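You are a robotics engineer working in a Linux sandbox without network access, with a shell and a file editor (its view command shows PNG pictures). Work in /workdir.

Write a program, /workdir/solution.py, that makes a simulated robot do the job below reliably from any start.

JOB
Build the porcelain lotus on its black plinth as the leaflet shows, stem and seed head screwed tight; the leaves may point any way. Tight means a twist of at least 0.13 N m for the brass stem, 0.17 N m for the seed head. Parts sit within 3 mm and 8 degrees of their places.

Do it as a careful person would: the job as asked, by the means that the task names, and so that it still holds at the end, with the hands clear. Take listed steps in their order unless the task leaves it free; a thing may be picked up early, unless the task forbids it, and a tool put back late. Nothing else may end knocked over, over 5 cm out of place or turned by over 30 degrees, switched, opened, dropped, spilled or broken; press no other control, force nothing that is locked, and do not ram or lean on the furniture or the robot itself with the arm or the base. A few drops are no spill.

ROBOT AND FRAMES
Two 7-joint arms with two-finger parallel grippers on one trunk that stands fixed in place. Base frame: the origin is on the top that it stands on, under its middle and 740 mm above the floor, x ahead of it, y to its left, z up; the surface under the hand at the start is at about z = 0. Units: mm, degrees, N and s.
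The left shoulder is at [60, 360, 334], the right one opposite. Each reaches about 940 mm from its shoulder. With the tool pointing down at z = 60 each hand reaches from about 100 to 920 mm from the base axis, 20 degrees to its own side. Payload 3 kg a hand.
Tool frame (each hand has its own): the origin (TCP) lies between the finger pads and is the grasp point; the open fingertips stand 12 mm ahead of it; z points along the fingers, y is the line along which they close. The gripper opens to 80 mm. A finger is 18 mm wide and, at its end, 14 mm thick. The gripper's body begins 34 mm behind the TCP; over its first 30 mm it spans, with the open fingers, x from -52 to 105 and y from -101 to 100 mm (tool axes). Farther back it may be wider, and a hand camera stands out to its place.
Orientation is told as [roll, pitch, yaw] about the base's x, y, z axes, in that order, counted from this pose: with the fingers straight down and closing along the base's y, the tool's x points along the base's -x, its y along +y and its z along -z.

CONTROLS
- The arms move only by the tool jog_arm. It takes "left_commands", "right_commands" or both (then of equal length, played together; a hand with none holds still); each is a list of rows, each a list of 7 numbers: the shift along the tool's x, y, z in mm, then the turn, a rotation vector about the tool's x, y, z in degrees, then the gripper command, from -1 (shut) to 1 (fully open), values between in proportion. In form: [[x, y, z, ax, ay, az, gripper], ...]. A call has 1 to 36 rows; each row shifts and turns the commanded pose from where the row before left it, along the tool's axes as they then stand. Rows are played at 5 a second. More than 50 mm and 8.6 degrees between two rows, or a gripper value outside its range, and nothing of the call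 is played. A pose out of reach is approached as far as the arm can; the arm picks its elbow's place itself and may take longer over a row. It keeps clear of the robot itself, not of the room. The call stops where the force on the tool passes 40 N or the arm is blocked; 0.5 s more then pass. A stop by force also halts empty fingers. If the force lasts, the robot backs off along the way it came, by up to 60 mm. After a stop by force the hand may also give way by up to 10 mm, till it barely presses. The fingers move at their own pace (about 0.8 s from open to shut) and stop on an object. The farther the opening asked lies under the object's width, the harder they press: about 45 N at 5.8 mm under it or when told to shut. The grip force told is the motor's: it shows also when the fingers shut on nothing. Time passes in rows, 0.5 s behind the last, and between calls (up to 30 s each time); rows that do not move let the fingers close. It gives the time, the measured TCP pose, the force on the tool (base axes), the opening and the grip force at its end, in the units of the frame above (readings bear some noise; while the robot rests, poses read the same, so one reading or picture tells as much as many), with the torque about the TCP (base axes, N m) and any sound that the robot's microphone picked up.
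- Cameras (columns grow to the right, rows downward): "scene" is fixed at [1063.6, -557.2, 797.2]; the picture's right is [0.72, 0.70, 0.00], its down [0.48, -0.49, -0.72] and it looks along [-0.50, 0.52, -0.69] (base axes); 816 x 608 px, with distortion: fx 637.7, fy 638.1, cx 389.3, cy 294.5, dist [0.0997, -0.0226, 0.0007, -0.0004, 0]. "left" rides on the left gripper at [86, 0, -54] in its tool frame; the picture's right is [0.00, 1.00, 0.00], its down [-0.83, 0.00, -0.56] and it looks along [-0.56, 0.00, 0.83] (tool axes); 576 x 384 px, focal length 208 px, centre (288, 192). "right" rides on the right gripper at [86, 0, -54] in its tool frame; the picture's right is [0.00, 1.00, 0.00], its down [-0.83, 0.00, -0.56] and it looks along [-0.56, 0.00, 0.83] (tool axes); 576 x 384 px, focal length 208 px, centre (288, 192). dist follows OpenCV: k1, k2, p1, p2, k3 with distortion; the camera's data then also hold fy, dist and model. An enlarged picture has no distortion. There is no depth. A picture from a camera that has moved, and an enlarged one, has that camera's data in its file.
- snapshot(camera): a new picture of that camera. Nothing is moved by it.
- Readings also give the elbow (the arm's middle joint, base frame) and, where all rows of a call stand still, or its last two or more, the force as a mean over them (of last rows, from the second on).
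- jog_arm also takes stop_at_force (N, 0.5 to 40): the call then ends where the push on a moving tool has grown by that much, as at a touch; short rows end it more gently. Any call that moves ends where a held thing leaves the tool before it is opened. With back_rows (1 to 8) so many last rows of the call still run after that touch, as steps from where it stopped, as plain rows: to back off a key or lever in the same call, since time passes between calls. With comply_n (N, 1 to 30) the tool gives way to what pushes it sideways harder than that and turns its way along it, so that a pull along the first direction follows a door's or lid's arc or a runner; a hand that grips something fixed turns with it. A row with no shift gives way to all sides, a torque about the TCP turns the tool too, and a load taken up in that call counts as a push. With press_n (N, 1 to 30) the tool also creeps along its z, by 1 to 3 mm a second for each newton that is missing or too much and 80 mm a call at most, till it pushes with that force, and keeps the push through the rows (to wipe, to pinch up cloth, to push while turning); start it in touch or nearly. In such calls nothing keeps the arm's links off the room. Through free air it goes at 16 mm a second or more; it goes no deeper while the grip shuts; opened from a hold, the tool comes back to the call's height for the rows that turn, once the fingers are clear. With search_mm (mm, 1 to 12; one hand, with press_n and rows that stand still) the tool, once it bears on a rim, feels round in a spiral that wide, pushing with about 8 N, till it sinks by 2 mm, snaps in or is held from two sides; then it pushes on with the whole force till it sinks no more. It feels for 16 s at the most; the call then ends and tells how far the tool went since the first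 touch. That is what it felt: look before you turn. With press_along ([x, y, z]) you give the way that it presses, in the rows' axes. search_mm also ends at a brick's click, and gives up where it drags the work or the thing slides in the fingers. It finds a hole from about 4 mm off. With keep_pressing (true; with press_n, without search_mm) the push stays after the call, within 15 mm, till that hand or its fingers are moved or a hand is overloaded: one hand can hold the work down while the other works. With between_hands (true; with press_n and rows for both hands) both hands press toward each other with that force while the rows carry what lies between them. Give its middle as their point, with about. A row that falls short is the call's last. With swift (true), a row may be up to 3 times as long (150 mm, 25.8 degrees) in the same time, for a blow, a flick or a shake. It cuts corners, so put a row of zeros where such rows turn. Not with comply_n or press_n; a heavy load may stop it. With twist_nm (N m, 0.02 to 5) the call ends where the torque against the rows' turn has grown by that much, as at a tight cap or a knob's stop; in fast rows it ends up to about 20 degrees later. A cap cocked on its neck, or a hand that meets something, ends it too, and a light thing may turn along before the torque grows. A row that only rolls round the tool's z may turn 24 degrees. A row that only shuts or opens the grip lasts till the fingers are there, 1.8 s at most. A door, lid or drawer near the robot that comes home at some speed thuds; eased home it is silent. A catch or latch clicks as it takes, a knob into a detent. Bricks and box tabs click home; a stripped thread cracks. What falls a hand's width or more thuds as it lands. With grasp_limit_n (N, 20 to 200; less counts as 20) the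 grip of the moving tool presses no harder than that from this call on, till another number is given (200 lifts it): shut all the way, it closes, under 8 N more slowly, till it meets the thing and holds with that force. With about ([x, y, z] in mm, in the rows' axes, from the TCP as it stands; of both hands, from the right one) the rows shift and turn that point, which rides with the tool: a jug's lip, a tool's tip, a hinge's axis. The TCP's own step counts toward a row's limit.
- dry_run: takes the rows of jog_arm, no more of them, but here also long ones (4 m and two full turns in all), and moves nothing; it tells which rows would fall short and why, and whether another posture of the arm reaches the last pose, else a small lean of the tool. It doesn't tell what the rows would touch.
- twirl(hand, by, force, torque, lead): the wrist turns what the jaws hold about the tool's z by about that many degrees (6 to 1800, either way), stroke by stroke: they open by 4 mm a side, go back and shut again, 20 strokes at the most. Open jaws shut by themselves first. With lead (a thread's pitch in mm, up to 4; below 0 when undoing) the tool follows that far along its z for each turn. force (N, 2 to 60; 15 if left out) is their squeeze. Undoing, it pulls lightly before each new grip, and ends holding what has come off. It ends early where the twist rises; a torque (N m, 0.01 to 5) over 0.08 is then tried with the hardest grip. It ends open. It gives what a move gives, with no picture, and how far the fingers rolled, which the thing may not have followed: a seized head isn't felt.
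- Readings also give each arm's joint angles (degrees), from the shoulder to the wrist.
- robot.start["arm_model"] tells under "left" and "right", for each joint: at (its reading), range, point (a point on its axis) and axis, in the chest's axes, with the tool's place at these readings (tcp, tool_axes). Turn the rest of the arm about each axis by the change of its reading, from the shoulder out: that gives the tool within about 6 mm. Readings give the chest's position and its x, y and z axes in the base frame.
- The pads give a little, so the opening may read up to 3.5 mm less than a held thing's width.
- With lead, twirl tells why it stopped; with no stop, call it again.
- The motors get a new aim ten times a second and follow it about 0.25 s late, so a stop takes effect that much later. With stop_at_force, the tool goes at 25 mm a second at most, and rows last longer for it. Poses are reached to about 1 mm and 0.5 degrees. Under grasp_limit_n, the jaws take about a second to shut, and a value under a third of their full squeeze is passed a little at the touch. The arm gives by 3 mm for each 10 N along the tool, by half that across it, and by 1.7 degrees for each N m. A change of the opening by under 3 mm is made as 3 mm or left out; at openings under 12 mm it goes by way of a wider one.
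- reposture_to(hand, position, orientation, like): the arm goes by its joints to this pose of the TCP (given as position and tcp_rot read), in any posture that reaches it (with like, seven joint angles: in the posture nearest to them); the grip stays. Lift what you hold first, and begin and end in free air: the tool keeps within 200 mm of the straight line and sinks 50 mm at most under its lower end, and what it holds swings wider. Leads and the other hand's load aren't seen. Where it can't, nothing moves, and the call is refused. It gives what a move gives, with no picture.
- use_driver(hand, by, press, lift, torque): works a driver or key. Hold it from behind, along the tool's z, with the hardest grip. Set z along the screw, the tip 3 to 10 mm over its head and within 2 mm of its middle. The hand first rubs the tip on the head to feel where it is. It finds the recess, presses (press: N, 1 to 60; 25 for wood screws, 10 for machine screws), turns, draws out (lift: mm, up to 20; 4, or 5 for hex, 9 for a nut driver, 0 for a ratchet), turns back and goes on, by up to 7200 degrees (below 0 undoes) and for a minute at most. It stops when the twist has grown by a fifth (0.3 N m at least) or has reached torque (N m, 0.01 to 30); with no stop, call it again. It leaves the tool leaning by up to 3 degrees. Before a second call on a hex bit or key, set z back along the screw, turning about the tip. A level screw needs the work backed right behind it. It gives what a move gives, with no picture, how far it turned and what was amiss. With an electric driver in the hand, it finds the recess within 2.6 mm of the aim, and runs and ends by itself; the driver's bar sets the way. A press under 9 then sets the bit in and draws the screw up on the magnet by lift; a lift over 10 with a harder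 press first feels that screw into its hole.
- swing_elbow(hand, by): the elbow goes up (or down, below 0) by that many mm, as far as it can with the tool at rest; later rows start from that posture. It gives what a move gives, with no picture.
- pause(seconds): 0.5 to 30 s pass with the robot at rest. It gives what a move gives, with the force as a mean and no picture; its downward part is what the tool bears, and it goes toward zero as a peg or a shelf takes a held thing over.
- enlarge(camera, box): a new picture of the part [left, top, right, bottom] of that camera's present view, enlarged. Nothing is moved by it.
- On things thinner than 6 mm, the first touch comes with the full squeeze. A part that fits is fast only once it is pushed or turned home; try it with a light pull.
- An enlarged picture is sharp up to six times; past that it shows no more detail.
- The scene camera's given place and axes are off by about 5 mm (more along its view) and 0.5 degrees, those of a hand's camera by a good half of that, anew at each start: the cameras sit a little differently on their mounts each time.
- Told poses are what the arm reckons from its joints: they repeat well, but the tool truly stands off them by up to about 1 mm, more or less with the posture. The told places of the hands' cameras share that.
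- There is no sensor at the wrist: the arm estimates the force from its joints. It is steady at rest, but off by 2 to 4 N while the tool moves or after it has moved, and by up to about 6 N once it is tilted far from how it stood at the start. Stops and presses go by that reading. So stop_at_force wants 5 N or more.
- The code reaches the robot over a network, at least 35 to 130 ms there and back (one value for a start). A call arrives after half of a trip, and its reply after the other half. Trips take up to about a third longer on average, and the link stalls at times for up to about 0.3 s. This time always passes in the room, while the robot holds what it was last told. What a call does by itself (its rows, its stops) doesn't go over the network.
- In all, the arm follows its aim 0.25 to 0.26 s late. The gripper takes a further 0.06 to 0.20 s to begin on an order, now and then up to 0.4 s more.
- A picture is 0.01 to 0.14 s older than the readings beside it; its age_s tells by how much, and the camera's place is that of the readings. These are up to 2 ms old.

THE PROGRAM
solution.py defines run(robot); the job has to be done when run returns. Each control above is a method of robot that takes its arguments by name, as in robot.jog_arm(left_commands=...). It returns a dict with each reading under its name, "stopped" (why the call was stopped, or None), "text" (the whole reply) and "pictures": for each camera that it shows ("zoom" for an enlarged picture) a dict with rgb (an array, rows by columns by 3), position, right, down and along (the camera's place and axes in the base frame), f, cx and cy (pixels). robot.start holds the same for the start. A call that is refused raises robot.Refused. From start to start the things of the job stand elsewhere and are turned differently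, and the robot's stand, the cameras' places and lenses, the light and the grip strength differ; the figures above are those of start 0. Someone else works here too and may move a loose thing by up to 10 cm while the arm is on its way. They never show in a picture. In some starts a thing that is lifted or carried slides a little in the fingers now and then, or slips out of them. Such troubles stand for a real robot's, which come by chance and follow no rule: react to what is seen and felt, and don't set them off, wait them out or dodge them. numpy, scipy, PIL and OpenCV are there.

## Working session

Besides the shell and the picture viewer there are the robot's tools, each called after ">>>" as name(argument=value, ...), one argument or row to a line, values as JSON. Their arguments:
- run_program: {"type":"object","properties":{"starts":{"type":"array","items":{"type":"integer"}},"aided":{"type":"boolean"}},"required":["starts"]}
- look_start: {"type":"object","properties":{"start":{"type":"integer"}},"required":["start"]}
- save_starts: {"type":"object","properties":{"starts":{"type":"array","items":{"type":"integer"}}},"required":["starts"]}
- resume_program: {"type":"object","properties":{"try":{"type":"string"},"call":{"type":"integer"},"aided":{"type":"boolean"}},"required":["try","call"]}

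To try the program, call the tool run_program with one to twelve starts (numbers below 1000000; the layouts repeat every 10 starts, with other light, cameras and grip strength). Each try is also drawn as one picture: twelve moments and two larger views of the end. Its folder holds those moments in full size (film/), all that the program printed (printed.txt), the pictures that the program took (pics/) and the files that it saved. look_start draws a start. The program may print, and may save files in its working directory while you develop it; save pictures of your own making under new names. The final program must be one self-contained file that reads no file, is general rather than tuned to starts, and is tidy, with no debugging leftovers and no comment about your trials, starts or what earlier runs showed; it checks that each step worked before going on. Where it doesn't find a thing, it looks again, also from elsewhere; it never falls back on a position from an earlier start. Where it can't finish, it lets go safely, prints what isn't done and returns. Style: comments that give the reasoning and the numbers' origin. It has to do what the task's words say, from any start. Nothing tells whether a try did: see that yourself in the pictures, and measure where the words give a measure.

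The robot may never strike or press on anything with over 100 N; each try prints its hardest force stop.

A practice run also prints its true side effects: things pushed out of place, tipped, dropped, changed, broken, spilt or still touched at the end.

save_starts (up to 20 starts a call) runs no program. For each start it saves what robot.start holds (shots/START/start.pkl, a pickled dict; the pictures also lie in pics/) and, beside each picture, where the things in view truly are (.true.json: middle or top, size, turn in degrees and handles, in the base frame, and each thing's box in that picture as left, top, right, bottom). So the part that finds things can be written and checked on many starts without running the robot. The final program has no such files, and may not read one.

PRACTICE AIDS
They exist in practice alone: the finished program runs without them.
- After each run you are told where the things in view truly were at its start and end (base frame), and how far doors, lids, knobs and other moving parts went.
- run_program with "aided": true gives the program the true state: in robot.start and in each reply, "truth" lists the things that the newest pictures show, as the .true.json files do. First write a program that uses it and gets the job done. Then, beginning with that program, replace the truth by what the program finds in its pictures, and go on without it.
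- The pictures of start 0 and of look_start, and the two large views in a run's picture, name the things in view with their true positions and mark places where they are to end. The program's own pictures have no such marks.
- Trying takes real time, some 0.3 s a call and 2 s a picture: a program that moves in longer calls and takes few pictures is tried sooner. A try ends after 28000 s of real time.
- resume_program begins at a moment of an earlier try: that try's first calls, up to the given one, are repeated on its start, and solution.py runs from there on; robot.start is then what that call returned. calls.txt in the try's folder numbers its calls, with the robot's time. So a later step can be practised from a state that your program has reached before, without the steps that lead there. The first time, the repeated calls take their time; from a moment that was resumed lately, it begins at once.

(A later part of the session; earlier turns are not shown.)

```bash
cd /workdir/work; cat src/vision.py
```

```text
# ---------------------------------------------------------------- pictures and edge fitting

class View:
    """One picture of a hand camera, its told place corrected by the camera's mount error."""

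    def __init__(self, picture, mount):
        axes = np.column_stack([picture['right'], picture['down'], picture['along']])
        self.eye = np.array(picture['position'], float) + axes @ mount[:3]
        self.axes = axes @ turn(mount[3:], 1)
        self.f, self.centre = picture['f'], np.array([picture['cx'], picture['cy']]) - 0.5
        self.rgb = np.float32(picture['rgb'])
        self.even = cv2.GaussianBlur(self.rgb, (0, 0), 1.0) / (np.median(self.rgb) + 30)
        self.fields = {}

    def project(self, points):
        q = (points - self.eye) @ self.axes
        return self.centre + self.f * q[..., :2] / np.maximum(q[..., 2:], 1.0)

    def onto(self, pixels, z):
        """Where the rays through these pixels meet the height z."""
        flat = (np.asarray(pixels, float) - self.centre) / self.f
        rays = flat @ self.axes[:, :2].T + self.axes[:, 2]
        return self.eye + rays * (np.asarray(z, float) - self.eye[2])[..., None] / rays[..., 2:]

    def pixels_per_mm(self, point):
        return self.f / max((point - self.eye) @ self.axes[:, 2], 1.0)

    def inside(self, pixels):
        return np.all((pixels > 1) & (pixels < np.array(self.rgb.shape[1::-1]) - 2), axis=-1)

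    def sample(self, image, pixels):
        flat = np.float32(pixels).reshape(-1, pixels.shape[-2], 2)
        values = cv2.remap(image, flat, None, cv2.INTER_LINEAR, borderMode=cv2.BORDER_REPLICATE)
        return values.reshape(pixels.shape[:-1] + image.shape[2:])

    def edge_field(self, blur):
        """Products of the colour gradient (xx, xy, yy), scaled so that a step reads the same
        at any blur."""
        if blur not in self.fields:
            soft = cv2.GaussianBlur(self.even, (0, 0), blur)
            gx, gy = (cv2.Sobel(soft, cv2.CV_32F, *d) * np.hypot(blur, 1.5) / 3.2 for d in ((1, 0), (0, 1)))
            self.fields[blur] = np.dstack([(a * b).sum(2) for a, b in ((gx, gx), (gx, gy), (gy, gy))])
        return self.fields[blur]


# A shape is an array with one row for each edge point: place, tangent, the normals of the two
# faces that meet there, and a radius. A row with a radius lies on the part's axis and stands
# for the outline of a cylinder, which depends on where it is seen from.

def curve(points, face_a=0.0, face_b=0.0, radius=0.0):
    rows = np.zeros((len(points), 13))
    tangents = np.gradient(points, axis=0)
    rows[:, :3], rows[:, 3:6] = points, tangents / np.linalg.norm(tangents, axis=1, keepdims=True)
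    rows[:, 6:9], rows[:, 9:12], rows[:, 12] = face_a, face_b, radius
    return rows


def line(a, b, count, *more):
    return curve(np.linspace(a, b, count + 2, dtype=float)[1:-1], *more)


def circle(radius, z, cap=1, side=0, count=24, x=0.0, y=0.0):
    """A rim, seen if its cap (facing up, or down for -1) or its side is."""
    angles = np.arange(-1, count + 1) * 2 * np.pi / count
    out = np.column_stack([np.cos(angles), np.sin(angles), 0 * angles])
    return curve(out * radius + [x, y, z], cap * UP, side * out + cap * UP * (side == 0))[1:-1]


def flanks(radius, low, high, count):
    return np.vstack([line(low * UP, high * UP, count, 0, 0, r) for r in (radius, -radius)])


def trace(shape, view, places, turns):
    """Pixels, unit normals and visibility of the shape's points, for many poses at once."""
    sight = np.einsum('nji,nj->ni', turns, view.eye - places)[:, None] - shape[:, :3]
    across = np.stack([-sight[..., 1], sight[..., 0], 0 * sight[..., 0]], -1)
    local = shape[:, :3] + shape[:, 12:] * across / (np.linalg.norm(across, axis=-1, keepdims=True) + 1e-9)
    points = places[:, None] + local @ turns.transpose(0, 2, 1)
    pixels = view.project(points)
    along = view.project(points + shape[:, 3:6] @ turns.transpose(0, 2, 1)) - pixels
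    normals = along[..., ::-1] * [1, -1] / (np.linalg.norm(along, axis=-1, keepdims=True) + 1e-9)
    facing = np.maximum((sight * shape[:, 6:9]).sum(-1), (sight * shape[:, 9:12]).sum(-1)) >= 0
    return pixels, normals, facing


def scores(shape, views, places, turns, slack):
    """For each pose, the share of its edge points that have an edge within about `slack` mm."""
    total = 0.0
    for view in views:
        pixels, n, facing = trace(shape, view, places, turns)
        blur = round(max(0.6 * slack * view.pixels_per_mm(places[0]), 1.0))
        xx, xy, yy = np.moveaxis(view.sample(view.edge_field(blur), pixels), -1, 0)
        across = xx * n[..., 0] ** 2 + 2 * xy * n[..., 0] * n[..., 1] + yy * n[..., 1] ** 2
        step = np.sqrt(np.maximum(across - 2 * (xx + yy - across), 0))     # only edges that run our way
        total += (step / (step + 0.12) * facing * view.inside(pixels)).sum(1) / facing.sum(1)
    return total / len(views)


def nearest_edges(view, pixels, normals, reach):
    """Offset along each normal (pixels) to the best edge within reach, and its weight."""
    offsets = np.arange(-np.ceil(reach) - 2, np.ceil(reach) + 3)
    strips = view.sample(view.even, pixels[:, None] + offsets[:, None] * normals[:, None])
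    slope = np.linalg.norm(strips[:, 2:] - strips[:, :-2], axis=2)
    before, middle, after = slope[:, :-2], slope[:, 1:-1], slope[:, 2:]
    merit = middle * ((middle >= before) & (middle >= after)) * np.exp(-(offsets[2:-2] / reach) ** 2)
    best = np.arange(len(pixels)), merit.argmax(1)
    peak = 0.5 * (after - before)[best] / ((2 * middle - before - after)[best] + 1e-6)
    return offsets[2:-2][best[1]] + np.clip(peak, -0.5, 0.5), (merit[best] / (merit[best] + 0.08)) ** 2


def descend(traces, count, stiffness, reaches):
    """Robust Gauss-Newton fit of `count` parameters to the nearest edges. traces(x) gives, for
    rows x of parameters, (view, pixels per mm, pixels, normals, visibility) of each view."""
    x = np.zeros(count)
    for reach in reaches:
        matrix, vector = np.diag(stiffness * np.ones(count)), -stiffness * x
        for view, scale, pixels, normals, facing in traces(x + np.vstack([0 * x, 0.1 * np.eye(count)])):
            offsets, weights = nearest_edges(view, pixels[0], normals[0], max(reach * scale, 2.0))
            offsets = offsets / scale
            weights *= facing[0] * view.inside(pixels[0]) / (1 + (2.5 * offsets / reach) ** 2)
            slopes = ((pixels[1:] - pixels[0]) * normals[0]).sum(-1) / (0.1 * scale)
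            matrix, vector = matrix + (slopes * weights) @ slopes.T, vector + slopes @ (weights * offsets)
        x = x + np.linalg.solve(matrix, vector)
    return x


def refine(shape, views, place, axes, shifts, spins=(), reaches=(2, 2, 1.5, 1, 1, 0.6, 0.6)):
    """Fits a pose, letting it shift along `shifts` and turn about `spins` (base frame)."""
    shifts, spins = np.reshape(shifts, (-1, 3)), np.reshape(spins, (-1, 3))

    def poses(x):
        return place + x[:, :len(shifts)] @ shifts, turn(x[:, len(shifts):] @ spins, 1) @ axes

    def traces(x):
        return [(view, view.pixels_per_mm(place), *trace(shape, view, *poses(x))) for view in views]

    places, turns = poses(descend(traces, len(shifts) + len(spins), 1e-3, reaches)[None])
    return places[0], turns[0]


def pad_edges(opening):
    """Edges of the black finger pads (tool frame) that a hand camera sees: the tip, the two
    seams with the white finger, and the far lower edge."""
    edges = [([8.75, 2, 8.5], [8.75, 8.7, 8.5], 8), ([8.75, 9.75, 7.5], [8.75, 9.75, -7], 12),
             ([6.7, 7.45, -8], [-7.7, 7.45, -8], 10), ([-8.75, 2, -6.75], [-8.75, 6.4, -6.75], 6)]
    return np.vstack([line(*((np.array([a, b]) + [0, opening / 2, 0]) * [1, side, 1]), count)
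                      for a, b, count in edges for side in (1, -1)])


def mount_error(picture, tool_place, tool_axes, opening):
    """How far the camera truly sits from its told place (shift, turn; its own axes), from where
    its picture shows the pads. Only the roll of the turn can be told from them."""
    view, shape = View(picture, np.zeros(6)), pad_edges(opening)
    shifts = grid(steps(9, 1), steps(9, 1), steps(15, 1.5)) @ view.axes.T
    place, axes = best_pose(shape, [view], tool_place + shifts, tool_axes[None], 0.9)
    place, axes = refine(shape, [view], place, axes, np.eye(3), view.axes[:, 2], (1.5, 1, 1, 0.5, 0.5))
    back = tool_axes @ axes.T
    eye = tool_place + back @ (view.eye - place)
    error = np.r_[(eye - view.eye) @ view.axes, Rotation.from_matrix(back).as_rotvec(degrees=True) @ view.axes]
    return error, scores(shape, [view], place[None], axes[None], 0.2)[0]
```

```bash
cd /workdir/work; cat src/parts.py
```

```text
# ---------------------------------------------------------------- the parts
# Sizes are in mm, measured on the parts. A part's origin is the middle of its underside, z runs
# along its bore, and x points to a petal's tip or to the leaf's blade.

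def hub(height):
    """An 18 mm hub with a 9 mm bore; both edges lie 1 mm down, under their chamfers."""
    return np.vstack([circle(4.5, height - 1), circle(9.15, height - 1, side=1)])


def barrel(height):
    """A hub that stands free, so that its whole outside shows."""
    return np.vstack([hub(height), circle(9.15, 1, cap=-1, side=1), circle(4.5, 1, cap=-1), flanks(9.15, 1, height - 1, 6)])


def petals(count, radius, height, inward, downward, breadth=1.0):
    """The rim from each tip toward the next notch; it falls inward and downward as a parabola."""
    s = np.linspace(0, 1, 9)
    r, z = radius - inward[0] * s - inward[1] * s ** 2, height - downward[0] * s - downward[1] * s ** 2
    angles = [(k + way * breadth * s / 2) * 2 * np.pi / count for k in range(count) for way in (1, -1)]
    return np.vstack([curve(np.column_stack([r * np.cos(a), r * np.sin(a), z]))[1:-1] for a in angles])


def blade(middle, radius):
    stalk = [line([10, y, 7], [middle - radius, y, 7], 5) for y in (-2.5, 2.5)]
    return np.vstack([circle(radius, 11.3, count=40, x=middle), *stalk])


def block(half, height):
    """Top edges (1 mm down, as they are rounded) and foot edges of a square block."""
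    return np.vstack([line(half * (heading(a) - heading(a + 90)) + z * UP,
                           half * (heading(a) + heading(a + 90)) + z * UP, 14, cap * UP, heading(a))
                      for a in (0, 90, 180, 270) for z, cap in ((height - 1, 1), (0.5, -1))])


def threaded_end(top, length):
    """An M8 end: its flat, the taper under it, and the thread down to where it stops."""
    return np.vstack([circle(3.3, top, count=16), circle(4.0, top - 2.5, count=16),
                      flanks(4.15, top - length + 2, top - 3, 4), circle(4.2, top - length, cap=-1, side=1, count=16)])


@dataclass(eq=False)
class Kind:
    name: str
    colour: tuple       # log(red / green), log(blue / green), log(green), less those of the table
    size: float         # radius of its patch of colour, seen from above
    reach: float        # how far it extends from its axis
    top: float          # its height
    shape: np.ndarray
    height: float = 0   # what it adds to the stack
    period: float = 0   # the turn that repeats its outline; 0 if it is round


STEM_LENGTH, PLINTH_TOP, STUD_TOP = 181.0, 30.0, 41.0
FOOT = np.vstack([circle(12, 16, side=1), circle(11.7, 0.5, cap=-1, side=1), flanks(12, 0, 16, 3)])
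TIP = np.vstack([threaded_end(STEM_LENGTH, 13.5), flanks(4.1, 135, STEM_LENGTH - 13, 8)])
STUD = threaded_end(STUD_TOP, STUD_TOP - PLINTH_TOP)
POD = np.vstack([circle(13.4, 26, side=1, count=32), circle(13.2, 13, cap=-1, side=1), flanks(13.2, 13, 25, 4),
                 circle(7.6, 0, cap=-1, side=1, count=16), circle(4.2, 0, cap=-1, count=12)])
HUB_TOP = np.vstack([hub(1.3), circle(5.8, 1.3), circle(8, 1.3)])      # in the hand it shows 1.3 mm too high
SEEDS = np.vstack([circle(2.1, 26.9, count=8, x=x, y=y)
                   for x, y, _ in [0 * UP] + [7.85 * heading(k * 360 / 7) for k in range(7)]])

PLINTH = Kind('plinth', (-0.16, 0.25, -0.73), 55, 78, STUD_TOP, block(55, PLINTH_TOP), period=90)
STEM = Kind('stem', (0.2, -0.45, -0.7), 12, 12, STEM_LENGTH, np.vstack([FOOT, flanks(4.1, 20, 135, 16), TIP]), 16)
ROD = Kind('stem', STEM.colour, 12, 12, STEM_LENGTH, np.vstack([FOOT, flanks(4.1, 20, 165, 16)]), 16)
BEAD = Kind('bead', (-0.40, -0.15, -0.40), 9, 9, 18, barrel(18), 18)
LARGE_LEAF = Kind('large leaf', (-0.67, -0.04, -0.40), 38, 102, 14, np.vstack([hub(14), blade(64.3, 38.1)]), 14, 360)
SMALL_LEAF = Kind('small leaf', (-0.67, -0.04, -0.40), 27, 80, 14, np.vstack([hub(14), blade(53.2, 27.1)]), 14, 360)
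LEAF_HUB = Kind("leaf's hub", LARGE_LEAF.colour, 9, 9, 14, barrel(14), 14)
SEPALS = Kind('sepal ring', (-0.32, -0.32, -0.16), 32, 36, 12,
              np.vstack([hub(12), petals(5, 35.7, 9.5, (2.6, 2.3), (0.4, 2.3), 0.62)]), 12, 72)
WIDEST = Kind('widest ring', (-0.09, 0.20, 0.06), 56, 62, 43,
              np.vstack([hub(15), petals(8, 61.7, 42.8, (5.5, 4.1), (12.8, 9.6))]), 15, 45)
WIDE = Kind('wide ring', (0.06, 0.24, -0.12), 47, 52, 39,
            np.vstack([hub(15), petals(8, 51.9, 38.6, (4.6, 3.2), (12.2, 8.7))]), 15, 45)
NARROW = Kind('narrow ring', (0.30, 0.35, -0.56), 38, 41, 32,
              np.vstack([hub(15), petals(7, 40.8, 31.6, (3.6, 1.8), (9.3, 7.4))]), 15, 360 / 7)
SMALLEST = Kind('smallest ring', (0.62, 0.52, -1.17), 27, 29, 24,
                np.vstack([hub(15), petals(6, 28.9, 23.8, (2.5, 0.4), (6.3, 5.4))]), 15, 60)
SEED_HEAD = Kind('seed head', (-0.02, -0.66, 0.03), 13, 14, 26, np.vstack([POD, SEEDS]), 26, 360 / 7)
LEAVES, RINGS = (LARGE_LEAF, SMALL_LEAF), (WIDEST, WIDE, NARROW, SMALLEST)
BOWLS = RINGS[:3]       # wide enough for the fingers to reach the hub
KINDS = (PLINTH, STEM, BEAD, *LEAVES, SEPALS, *RINGS, SEED_HEAD)
# The ways a part can rest: its tilt, and the height of its origin over what it rests on.
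RESTS = {kind: [(0, 0)] for kind in KINDS} | {STEM: [(0, 0), (92.6, 12)], BEAD: [(0, 0), (90, 9)],
                                              SEED_HEAD: [(0, 0), (71, 7.2), (90, 13.4), (180, 27)]}

WOODS = [(0, 0, 0), (0.06, 0.04, -0.5), (0.08, 0.0, -1.1), (0.22, -0.14, -0.35)]    # table, board, shade, floor
PALETTE = WOODS + sorted({kind.colour for kind in KINDS})
BOARD = 10.0                                                                         # the boards' thickness
TOPS = np.float32([0, BOARD, 0, 0] + [max(BOARD + kind.top * (kind is not STEM) for kind in KINDS if kind.colour == colour)
                                      for colour in PALETTE[len(WOODS):]])
GREENS = [PALETTE.index(kind.colour) for kind in (BEAD, LARGE_LEAF, SEPALS)]


@dataclass
class Part:
    kind: Kind
    place: np.ndarray
    axes: np.ndarray

    @property
    def tilt(self):
        return np.degrees(np.arccos(np.clip(self.axes[2, 2], -1, 1)))

    @property
    def yaw(self):
        a = self.axes
        return np.degrees(np.arctan2(a[1, 0] - a[0, 1], a[0, 0] + a[1, 1]))

    @property
    def points(self):
        return self.place + self.kind.shape[:, :3] @ self.axes.T

    def at(self, z):
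        return self.place + z * self.axes[:, 2]

    def reversed(self):
        """End for end, which to a bead is all the same."""
        return Part(self.kind, self.at(self.kind.top), self.axes @ turn([1, 0, 0], 180))

    def moved(self, p, R):
        return Part(self.kind, p + R @ self.place, R @ self.axes)

    def seen_from(self, p, R):
        return self.moved(-R.T @ p, R.T)

    def score(self, views):
        return scores(self.kind.shape, views, self.place[None], self.axes[None], 0.3)[0]


# ---------------------------------------------------------------- finding them

LEVEL, FLAT = np.eye(3)[None], np.eye(3)[:2]      # the one upright pose; the two level directions


def grid(*axes):
    return np.stack(np.meshgrid(*axes, indexing='ij'), -1).reshape(-1, len(axes)).astype(float)


def steps(limit, step):
    return np.arange(-limit, limit + step / 2, step)


def log_colour(rgb):
    red, green, blue = np.moveaxis(np.log(rgb + 4), -1, 0)
    return np.stack([red - green, blue - green, green], -1)


def table_colour(view):
    """The bare table is the brighter half of what lies in front of the robot. Colours are told
    against it, which takes out the light's strength and the camera's cast."""
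    pixels = view.project(grid(np.arange(330, 690, 8), steps(550, 8), [0]))
    colours = log_colour(view.sample(view.rgb, pixels[view.inside(pixels) & (pixels[:, 1] < FINGER_ROW)]))
    return np.median(colours[colours[:, 2] > np.percentile(colours[:, 2], 55)], axis=0)


def classify(colours):
    """Index of the nearest colour of the palette; brightness counts little, as shade changes it."""
    weights = np.float32([1, 1, 0.25])
    palette = np.float32(PALETTE) * weights
    return ((palette ** 2).sum(1) - 2 * (colours * weights) @ palette.T).argmin(-1)


def share(mask, inner, outer):
    """How much of the ring between these radii (mm) is filled, on a map of 2 mm cells."""
    r = np.hypot(*np.meshgrid(*[steps(2 * int(outer / 2), 2)] * 2))
    kernel = np.float32((r >= inner) & (r <= outer))
    return cv2.filter2D(np.float32(mask), -1, kernel / kernel.sum())


FINGER_ROW = 244        # the open fingers begin below this row of a hand camera's whole picture


class Survey:
    """A whole picture, sorted by colour: where parts may lie, and what is in a hand's way."""

    def __init__(self, view):
        self.view, self.table = view, table_colour(view)
        self.labels = np.uint8(classify(log_colour(view.rgb) - self.table))
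        self.labels[FINGER_ROW:] = 0
        self.leaflet, self.edges = self.blank_leaflet(), []
        xs, ys = np.arange(120, 780, 2), view.eye[1] + steps(420, 2)
        self.cells = grid(xs, ys, [20]).reshape(len(xs), len(ys), 3)        # at a part's mid height

    def blank_leaflet(self):
        """The leaflet is the long white patch that runs out of the picture's top. Its drawings
        would pass for parts, so it is blanked. Gives points of its foot."""
        white = cv2.morphologyEx(np.uint8(self.labels == PALETTE.index(WIDEST.colour)), cv2.MORPH_CLOSE, np.ones((3, 3)))
        for outline in cv2.findContours(white, cv2.RETR_EXTERNAL, cv2.CHAIN_APPROX_SIMPLE)[0]:
            rim = self.view.onto(outline[:, 0], 0)
            if outline[:, 0, 1].min() == 0 and np.ptp(rim[:, 1]) > 190:
                cv2.fillConvexPoly(self.labels, cv2.convexHull(outline), 0)
                return rim[rim[:, 0] > rim[:, 0].max() - 40]

    def look_up(self, image, points):
        return cv2.remap(image, np.float32(self.view.project(points)), None, cv2.INTER_NEAREST)

    def spots(self, kind):
        """Merit and place of where such a part may be: a disc of its size full of its colour,
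        with little of that colour around it."""
        if kind is STEM:
            return self.rods()
        own = np.float32(self.labels == PALETTE.index(kind.colour))
        like = np.float32(np.isin(self.labels, GREENS)) if kind is BEAD else own
        merit = (share(self.look_up((own + like) / 2, self.cells), 0, kind.size)
                 - share(self.look_up(like, self.cells), kind.size + 4, 1.2 * kind.size + 8))
        return [(merit[at], self.cells[at][None]) for at in self.peaks(merit, max(kind.size, 16))]

    def rods(self):
        """Merit and ends of thin brass lines as long as the stem, upright or lying."""
        own = np.float32(self.labels == PALETTE.index(STEM.colour))
        lines = [(70 * UP, UP)] + [(-8 * UP, heading(a)) for a in range(0, 180, 6)]        # middle, direction
        filled = [np.mean([self.look_up(own, self.cells + middle + t * way) for t in steps(84, 21)], axis=0)
                  for middle, way in lines]
        merits = np.array([share(line, 0, 2) - share(line, 12, 16) for line in filled])
        merits[0] *= 1.3        # seen from aside, an upright line also passes for a lying one
        found = []
        for at in self.peaks(merits.max(0), 60):
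            middle, way = lines[merits[:, at[0], at[1]].argmax()]
            found.append((merits.max(0)[at], self.cells[at] + middle + np.outer([-90, 90], way)))
        return found

    def peaks(self, merit, apart):
        merit, found = merit.copy(), []
        while merit.max() > 0.25 and len(found) < 5:
            found.append(np.unravel_index(merit.argmax(), merit.shape))
            merit[np.linalg.norm(self.cells - self.cells[found[-1]], axis=-1) < apart] = 0
        return found

    def note_edges(self, views, part):
        """A board may have the table's colour, but enlarged views show its straight edges."""
        middle, turns = part.at(part.kind.height / 2) * [1, 1, 0], spins(360, 3)
        places = (middle + np.arange(11, 33.0)[:, None, None] * turns[:, :, 0]).reshape(-1, 3)
        turns = np.tile(turns, (22, 1, 1))
        merits = scores(line([0, -30, BOARD], [0, 30, BOARD], 24), views, places, turns, 1)
        self.edges = [(places[i], turns[i, :, 0]) for i in np.argsort(-merits)[:6] if merits[i] > 0.45]      # grain: 0.4

    def crowding(self, points, target):
        """For each row of points, how deep they reach into things other than the target. A point
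        can be inside a thing only if it shows on its patch of colour and lies under its top."""
        tops = cv2.medianBlur(TOPS[self.labels], 3)
        outline = self.view.project(np.vstack([target.points, target.points * [1, 1, 0] + BOARD * UP]))
        own = cv2.fillConvexPoly(np.zeros_like(self.labels), cv2.convexHull(np.int32(outline)), 1)
        tops[cv2.dilate(own, np.ones((5, 5))) > 0] = 0
        depth = sum(weight * np.maximum(self.look_up(cv2.dilate(tops, np.ones((size, size))), points) - points[..., 2], 0)
                    for size, weight in ((3, 1.0), (11, 0.1)))      # touching counts more than coming close
        if self.leaflet is not None:                                 # it leans back at 55 degrees
            x, y, z = np.moveaxis(points, -1, 0)
            beside = np.maximum(self.leaflet[:, 1].min() - y, y - self.leaflet[:, 1].max())
            depth += (beside < 15) * np.maximum(1.45 * (self.leaflet[:, 0].max() + 15 - x) - z, 0)
        for place, outward in self.edges:
            depth += ((points - place) @ outward > -2) * np.maximum(BOARD + 3 - points[..., 2], 0)
        return depth.sum(-1)


def best_pose(shape, views, places, turns, slack):
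    """The best of these poses; places and turns are paired as numpy broadcasts them."""
    places, turns = np.broadcast_arrays(np.asarray(places)[..., None], turns)
    places, turns = places[..., 0].reshape(-1, 3), turns.reshape(-1, 3, 3)
    best = np.concatenate([scores(shape, views, places[i:i + 2000], turns[i:i + 2000], slack)
                           for i in range(0, len(places), 2000)]).argmax()
    return places[best], turns[best]


def leanings(limit, step):
    """Rotations that lean the z axis every way, by up to `limit` degrees."""
    leans = grid(steps(limit, step), steps(limit, step), [0])
    return turn(leans[np.linalg.norm(leans, axis=1) <= limit + 1], 1)


def spins(period, step):
    return turn(grid([0], [0], np.arange(0, max(period, 1), step)), 1)


def dark_spots(view, near, within):
    """Pixels that may be a hub's bore: much darker than the ring around them."""
    scale, grey = view.pixels_per_mm(near), view.even.sum(2)
    depth = cv2.GaussianBlur(grey, (0, 0), 6 * scale) / (cv2.GaussianBlur(grey, (0, 0), 2 * scale) + 0.15)
    rows, columns = np.nonzero((depth == cv2.dilate(depth, np.ones((15, 15)))) & (depth > 1.15))
    spots = np.column_stack([columns, rows])[np.argsort(-depth[rows, columns])]
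    return spots[np.linalg.norm(spots - view.project(near), axis=1) < within * scale][:4]


def patch_middle(kind, views, near, table):
    """The middle of a small part, from its patch of colour in two views. Their told places
    disagree by a millimetre or two, too much for so small a thing, so they are moved to agree."""
    rays = {}
    for view in views:
        labels = classify(log_colour(cv2.blur(view.rgb, (5, 5))) - table)
        patch = np.isin(labels, GREENS if kind is BEAD else PALETTE.index(kind.colour))
        outlines = cv2.findContours(np.uint8(patch), cv2.RETR_EXTERNAL, cv2.CHAIN_APPROX_SIMPLE)[0]
        least = (0.7 * kind.size * view.pixels_per_mm(near)) ** 2
        middles = [np.array([m['m10'], m['m01']]) / m['m00']
                   for m in (cv2.moments(cv2.convexHull(o)) for o in outlines) if m['m00'] > least]
        if middles:
            ray = view.onto(min(middles, key=lambda m: np.linalg.norm(m - view.project(near))), 0) - view.eye
            rays[view] = np.eye(3) - np.outer(ray, ray) / (ray @ ray)       # takes out what runs along the ray
    middle = np.linalg.solve(sum(rays.values(), 1e-3 * np.eye(3)),
                             sum((across @ view.eye for view, across in rays.items()), 1e-3 * near))
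    for view, across in rays.items():
        view.eye[0] += np.clip(across @ (middle - view.eye), -1.5, 1.5)[0] * (kind is BEAD)
    return middle


def first_guesses(kind, views, spot, table):
    """Rough poses of a loose part near this spot."""
    near = spot.mean(0)
    if kind is STEM and np.ptp(spot[:, 2]) > 0:
        places = near * [1, 1, 0] + grid(steps(18, 1.5), steps(18, 1.5), [0, BOARD, PLINTH_TOP])
        yield best_pose(kind.shape, views, places, LEVEL, 1)
    elif kind is STEM:
        for foot, tip in (spot, spot[::-1]):
            axes, turns = righting(UP, tip - foot), righting(UP, tip - foot) @ leanings(12, 3)
            middles = near + grid(steps(6, 3), steps(6, 3), steps(24, 4)) @ axes.T
            yield best_pose(kind.shape[::2], views, middles[:, None] - 90 * turns[:, :, 2], turns, 2)
    elif kind in (BEAD, SEED_HEAD):
        middle = patch_middle(kind, views, near, table) * [1, 1, 0]
        for tilt, lift in RESTS[kind]:
            turns = spins(360 * (tilt % 180 > 0), 7.5) @ turn([0, 1, 0], tilt)
            places = middle + grid(steps(3, 1), steps(3, 1), [lift, BOARD + lift])[:, None]
            place, axes = best_pose(POD if kind is SEED_HEAD else kind.shape, views,
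                                    places - 0.55 * kind.top * turns[:, :, 2] * [1, 1, 0], turns, 1)
            yield best_pose(kind.shape, views, place, axes @ spins(kind.period, 5), 1)
    else:
        for pixel in dark_spots(views[0], near, kind.reach - kind.size + 25 + np.ptp(spot[:, 1]) / 2):
            tops = views[0].onto(pixel, near[2] + np.arange(-12.0, 50.0, 2.0))
            top, axes = best_pose(hub(0), views, tops[:, None], leanings(45, 15), 1.5)
            top, axes = refine(hub(0), views, top, axes, np.eye(3), axes.T[:2], (2, 1.5, 1))
            if scores(hub(0), views, top[None], axes[None], 0.5)[0] > 0.3:
                leans = leanings(27, 9 if kind in LEAVES else 4.5) @ axes
                turns = (leans[:, None] @ spins(kind.period, 3)).reshape(-1, 3, 3)
                yield best_pose(kind.shape[::2], views, top - kind.height * turns[:, :, 2], turns, 2)


def colour_fits(part, view, table):
    """Whether the part has its kind's colour. The hubs of the leaves and of the sepal ring look
    much like beads, so a bead must also stand clear of other green."""
    kind = part.kind
    pixels = trace(kind.shape, view, part.place[None], part.axes[None])[0][0]
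    middle = view.project(part.at(9)) if kind is BEAD else pixels.mean(0)
    colours = log_colour(view.sample(view.rgb, middle + 0.85 * (pixels - middle))) - table
    seen = PALETTE[classify(np.median(colours, axis=0))]
    if kind is not BEAD:
        return kind is STEM or seen == kind.colour
    around = part.at(9) + 20 * np.array([heading(a) for a in range(0, 360, 10)])
    green = np.isin(classify(log_colour(view.sample(view.rgb, view.project(around))) - table), GREENS)
    return seen in (BEAD.colour, SEPALS.colour) and green.mean() < 0.4


def fitted(kind, views, place, axes):
    """The part, fitted freely from this rough pose."""
    return Part(kind, *refine(kind.shape, views, place, axes, np.eye(3), axes.T[:3 if kind.period else 2]))


def rested(part, views):
    """The free fit scatters by 3 mm in height and some degrees in tilt. So the part is taken to
    stand or lie flat on the table or on a board, unless that fits clearly worse."""
    kind, axis = part.kind, part.axes[:, 2]
    tilt, lift = min(RESTS[kind], key=lambda rest: abs(rest[0] - part.tilt))
    axes = righting(axis, turn(heading(np.degrees(np.arctan2(axis[1], axis[0])) + 90), tilt) @ UP) @ part.axes
    place = part.at(kind.height) - kind.height * axes[:, 2]
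    for z in np.array([0, BOARD, PLINTH_TOP]) + lift:
        if abs(place[2] - z) < 4.5:
            place[2] = z
    flat = Part(kind, *refine(kind.shape, views, place, axes, FLAT, UP if kind.period or tilt else ()))
    slight = np.linalg.norm(axes[:, 2] - part.axes[:, 2]) * max(kind.reach, kind.top) < 3.5
    return flat if slight or flat.score(views) > part.score(views) - 0.05 else part


def recognise(kind, views, spot, table):
    """Score and pose of such a part near this spot, from two enlarged views."""
    parts = [rested(fitted(kind, views, *guess), views) for guess in first_guesses(kind, views, spot, table)]
    found = [(part.score(views), part) for part in parts if colour_fits(part, views[0], table)]
    return max(found, key=lambda pair: pair[0], default=(0, None))


def from_near_by(view, part):
    """The part in a close, slanting view. Only this tells for sure which way a small one lies."""
    kind, lying = part.kind, part.tilt > 60
    open_to_doubt = lying and kind is not STEM
    turns = spins(360 * open_to_doubt, 7.5) @ part.axes
    middles = part.at(kind.top / 2) + grid(steps(4, 1), steps(4, 1), steps(BOARD * open_to_doubt, BOARD))
    guess = best_pose(kind.shape, [view], middles[:, None] - kind.top / 2 * turns[:, :, 2], turns, 1)
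    return Part(kind, *refine(kind.shape, [view], *guess, FLAT, UP if kind.period or lying else ()))


def part_in_hand(view, was, R):
    """Score and pose of a held part, which may have slid along the pads, swung about the line
    between them, or turned. A ring's petals are modelled only to 2 mm, so they tell just its turn.
    Its hub alone gives no distance, but it lies in the pads' groove and can only slide down."""
    kind, up = was.kind, was.axes[:, 2]
    core = HUB_TOP if kind in (SEPALS, *RINGS) else kind.shape - kind.height * np.eye(13)[2]      # origin at the top
    ways = np.array([up] if kind in (SEPALS, *BOWLS) else [up, np.cross(R[:, 1], up)])
    tops = was.at(kind.height) + grid(np.arange(-9, 3.5, 0.75), steps(4.5, 0.75))[:, :len(ways)] @ ways
    fits = []
    for swings, doubt in ((steps(0, 1), 0), (steps(20, 5), 0.08)):       # swung far, a round top looks the same again
        turns = turn(np.outer(swings, R[:, 1]), 1) @ was.axes
        top, axes = best_pose(core, [view], np.unique(tops, axis=0)[:, None], turns, 0.7)
        top, axes = refine(core, [view], top, axes, ways, R[:, 1], (1, 1, 0.6, 0.6, 0.4))
        fits.append((scores(core, [view], top[None], axes[None], 0.3)[0] - doubt, top - kind.height * axes[:, 2], axes))
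    score, place, axes = max(fits, key=lambda fit: fit[0])
    if kind.period:
        place, axes = best_pose(kind.shape, [view], place, axes @ spins(kind.period, 2), 1.5)
        place, axes = refine(kind.shape, [view], place, axes, (), axes[:, 2])
    return score, Part(kind, place, axes)


def stem_in_hand(view, was, p, R):
    """The held stem. Along the fingers it lies in the pads' groove; across them it may lie anywhere.
    The camera tells its slide only to 3 mm, so a smaller change than twice that is not believed."""
    length, swings = (p - was.place) @ was.axes[:, 2], turn(np.outer(steps(8, 0.4), R[:, 1]), 1) @ was.axes
    across = abs(was.axes[:, 2] @ R[:, 2]) < 0.5
    pivot = was.at(length) if across else p
    places = pivot - (length + np.arange(-9, 33.0))[:, None, None] * swings[:, :, 2]
    slid = np.linalg.norm(best_pose(STEM.shape[::2], [view], places, swings, 1.2)[0] - pivot)
    length = slid if abs(slid - length) > 6 else length
    shape = STEM.shape - length * np.eye(13)[2]         # with its origin between the pads
    pivots = pivot + np.outer(steps(4 * across, 1), R[:, 2])[:, None]
    pivot, axes = refine(shape, [view], *best_pose(shape, [view], pivots, swings, 1), R[:, 2] if across else (), was.axes.T[:2])
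    stem = Part(STEM, pivot - length * axes[:, 2], axes)
    return stem.score([view]), stem
```

```bash
cd /workdir/work; cat src/hand.py
```

```text
# ---------------------------------------------------------------- a hand with its camera

class Setback(Exception):
    """A step did not work."""


def hand_points(opening):
    """Points that fill the hand (tool frame), from boxes measured on its pictures."""
    w = opening / 2
    boxes = [((-9, 9), (w, w + 14), (-10, 9)), ((-9, 9), (w + 4, w + 28), (-35, -10)),      # finger
             ((-18, 18), (0, 101), (-107, -35)), ((-52, -18), (0, 17), (-81, -44)),         # palm, box on its back
             ((-40, 40), (0, 40), (-200, -107)), ((80, 108), (0, 13), (-80, -50))]          # wrist, camera
    stalk = np.linspace([29, 0, -88], [80, 0, -67], 20)
    half = np.vstack([stalk] + [grid(*[np.linspace(a, b, int((b - a) / 6) + 2) for a, b in box]) for box in boxes])
    return np.vstack([half, half * [1, -1, 1]])


TRAVEL = 255.0      # TCP height that carries any part over the stem's tip (211) and the stem over any part
LOOKOUTS = [(500, 330, 470, 22), (400, 330, 430, 34), (600, 330, 380, 16), (480, 520, 400, 22), (480, 150, 400, 22)]


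def aloft(point):
    return point + max(TRAVEL - point[2], 0) * UP


class Hand(Arm):
    """A lookout is a camera place (x, y on the hand's own side, z) and the hand's pitch. The
    first one shows that whole side of the table and is out of the other hand's way."""

    def __init__(self, robot, name):
        super().__init__(robot, name)
        self.mount = np.zeros(6)
        self.held = self.source = None      # the part in the tool's frame; the grasp that picked it up
        self.outward = np.zeros(3)          # the way out from under the flower
        told = View(robot.start['pictures'][name], self.mount)
        self.lens_place, self.lens_axes = self.R.T @ (told.eye - self.p), self.R.T @ told.axes
        self.f, self.centre = told.f, told.centre

    def play(self, rows, **options):
        complete = super().play(rows, **options)
        if self.held and (self.width < 3 or 'left the tool' in (self.reply['stopped'] or '')):
            kind, self.held = self.held.kind, None
            raise Setback(f'the {kind.name} slipped out')
        return complete

    def move(self, *poses, **options):
        """As go, but it has to arrive. After a press, or with the arm folded up, a call may end short."""
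        for _ in range(3):
            if not self.go(*poses, **options) and 'force' in self.reply['stopped']:
                break
            if np.linalg.norm(self.p - poses[-1][0]) < 4:
                return
            if not self.reply['stopped']:
                poses = poses[-1:]
        raise Setback(f'the {self.name} hand did not get through: {self.reply["stopped"]}')

    def camera_at(self, place, pitch):
        R = attitude(0, pitch)
        return place - R @ self.lens_place, R

    def to_lookout(self, lookout=LOOKOUTS[0]):
        x, y, z, pitch = lookout
        pose = self.camera_at(np.array([x, y * self.side, z]), pitch)
        if np.linalg.norm(pose[0] - self.p) > 5:
            self.opening = 80.0
            self.move(pose)

    def picture(self, box=None):
        """The camera's picture, whole or enlarged. Its told place gives the tool's pose anew."""
        time.sleep(0.4)         # the arm still creeps when a move returns
        if box is None:
            picture = self.robot.snapshot(camera=self.name)['pictures'][self.name]
        else:
            picture = self.robot.enlarge(camera=self.name, box=[int(v) for v in box])['pictures']['zoom']
        self.R = np.column_stack([picture['right'], picture['down'], picture['along']]) @ self.lens_axes.T
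        self.p = picture['position'] - self.R @ self.lens_place
        return picture

    def calibrate(self):
        for lookout in LOOKOUTS:
            self.to_lookout(lookout)
            self.mount, score = mount_error(self.picture([144, 192, 432, 384]), self.p, self.R, self.opening)
            if score > 0.6:
                return
        raise Setback(f'the {self.name} camera does not show its fingers')

    def survey(self):
        return Survey(View(self.picture(), self.mount))

    def zoom(self, points, margin):
        """An enlarged view of these points and so many mm around them."""
        around = np.reshape(points, (-1, 1, 3)) + margin * np.vstack([np.eye(3), -np.eye(3)])
        q = ((around.reshape(-1, 3) - self.p) @ self.R - self.lens_place) @ self.lens_axes - self.mount[:3]
        pixels = self.centre + self.f * q[:, :2] / np.maximum(q[:, 2:], 1)
        low, high = pixels.min(0), pixels.max(0)
        half = np.clip(np.ceil(max((high - low) / [6, 4])), 16, 96) * np.array([3, 2])      # from 1 to 6 times
        middle = np.clip(np.round((low + high) / 2), half, [576, 384] - half)
        return View(self.picture([*(middle - half), *(middle + half)]), self.mount)

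    def stereo(self, points, margin):
        """Two views from 140 mm apart, with the fingers at travelling height. The arm cannot fold
        to bring the camera nearer than x = 340, so from there it looks back."""
        x, y, z = points.mean(0)
        views, pitch = [], np.interp(x, [290, 390], [45, 20])
        for dy in (70, -70) if self.p[1] > y else (-70, 70):
            self.move(self.camera_at(np.array([max(x - 50, 340), y + dy, max(TRAVEL + 95, z + 210)]), pitch))
            views.append(self.zoom(points, margin))
        return views

    def come_down(self, p, R, outward=np.zeros(3)):
        """From travelling height to this pose, straight down at `outward` from it and then inward."""
        self.move((aloft(p + outward), R))
        self.outward = outward
        self.move((p + outward, R), (p, R))

    def rise(self):
        """Up to travelling height."""
        clear, self.outward = self.p + self.outward, np.zeros(3)
        if self.p[2] < TRAVEL - 5:
            self.move((clear, self.R), (aloft(clear), self.R))

    def let_go(self, gap=8):
        """Opens by this much and draws back along the fingers."""
        self.held = None
        self.grip(self.width + gap)
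        self.move((self.p - 40 * self.R[:, 2], self.R), step=25)
        self.rise()

    def swivel(self, centre, degrees, advance=0.0):
        """Turns clockwise (from above) about the upright through centre, sinking by advance."""
        fractions = np.linspace(0, 1, int(abs(degrees) / 7.5) + 2)[1:]
        return self.go(*[(centre + turn(UP, -f * degrees) @ (self.p - centre) - f * advance * UP,
                          turn(UP, -f * degrees) @ self.R) for f in fractions])

    def look_in_hand(self):
        """Finds how the held part sits now: it may have slid or turned between the pads."""
        kind = self.held.kind
        shown = Part(LEAF_HUB if kind in LEAVES else kind, self.held.place, self.held.axes)     # the palm hides the blade
        view = self.zoom(shown.moved(self.p, self.R).points, 8)
        was = shown.moved(self.p, self.R)
        score, part = stem_in_hand(view, was, self.p, self.R) if kind is STEM else part_in_hand(view, was, self.R)
        if score < 0.75 * SURE:        # the hand hides some of it
            raise Setback(f'the {kind.name} cannot be made out in the hand')
        self.held = Part(kind, part.place, part.axes).seen_from(self.p, self.R)

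    def look_at(self, near):
        """The stem or the seed head between the open fingers. The stem's thread would mislead the
        fit from here, so it is left out, and the stem's height is taken as given."""
        kind, view = ROD if near.kind is STEM else near.kind, self.zoom(near.points, 8)
        places = near.place + grid(steps(9, 1), steps(9, 1), [0])[:, None]
        place, axes = best_pose(kind.shape[::2], [view], places, spins(kind.period, 4), 1.2)
        part = Part(kind, *refine(kind.shape, [view], place, axes, *((FLAT, ()) if kind is ROD else (np.eye(3), UP))))
        if part.score([view]) < SURE:
            raise Setback(f'the {kind.name} is no longer where it was')
        return Part(near.kind, part.place, part.axes)

    @property
    def pitch_needed(self):
        """The hand's pitch at which the held part stands upright."""
        return np.degrees(np.arctan2(self.held.axes[0, 2], -self.held.axes[2, 2]))

    def upright(self, yaw):
        """Tool axes near this yaw that hold the part upright."""
        axis = self.held.axes[:, 2]
        if axis[2] < -np.cos(np.radians(1.5)):      # within what the fit can tell
            return attitude(yaw)
        R = attitude(yaw, self.pitch_needed)
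        return righting(R @ axis, UP) @ R
```

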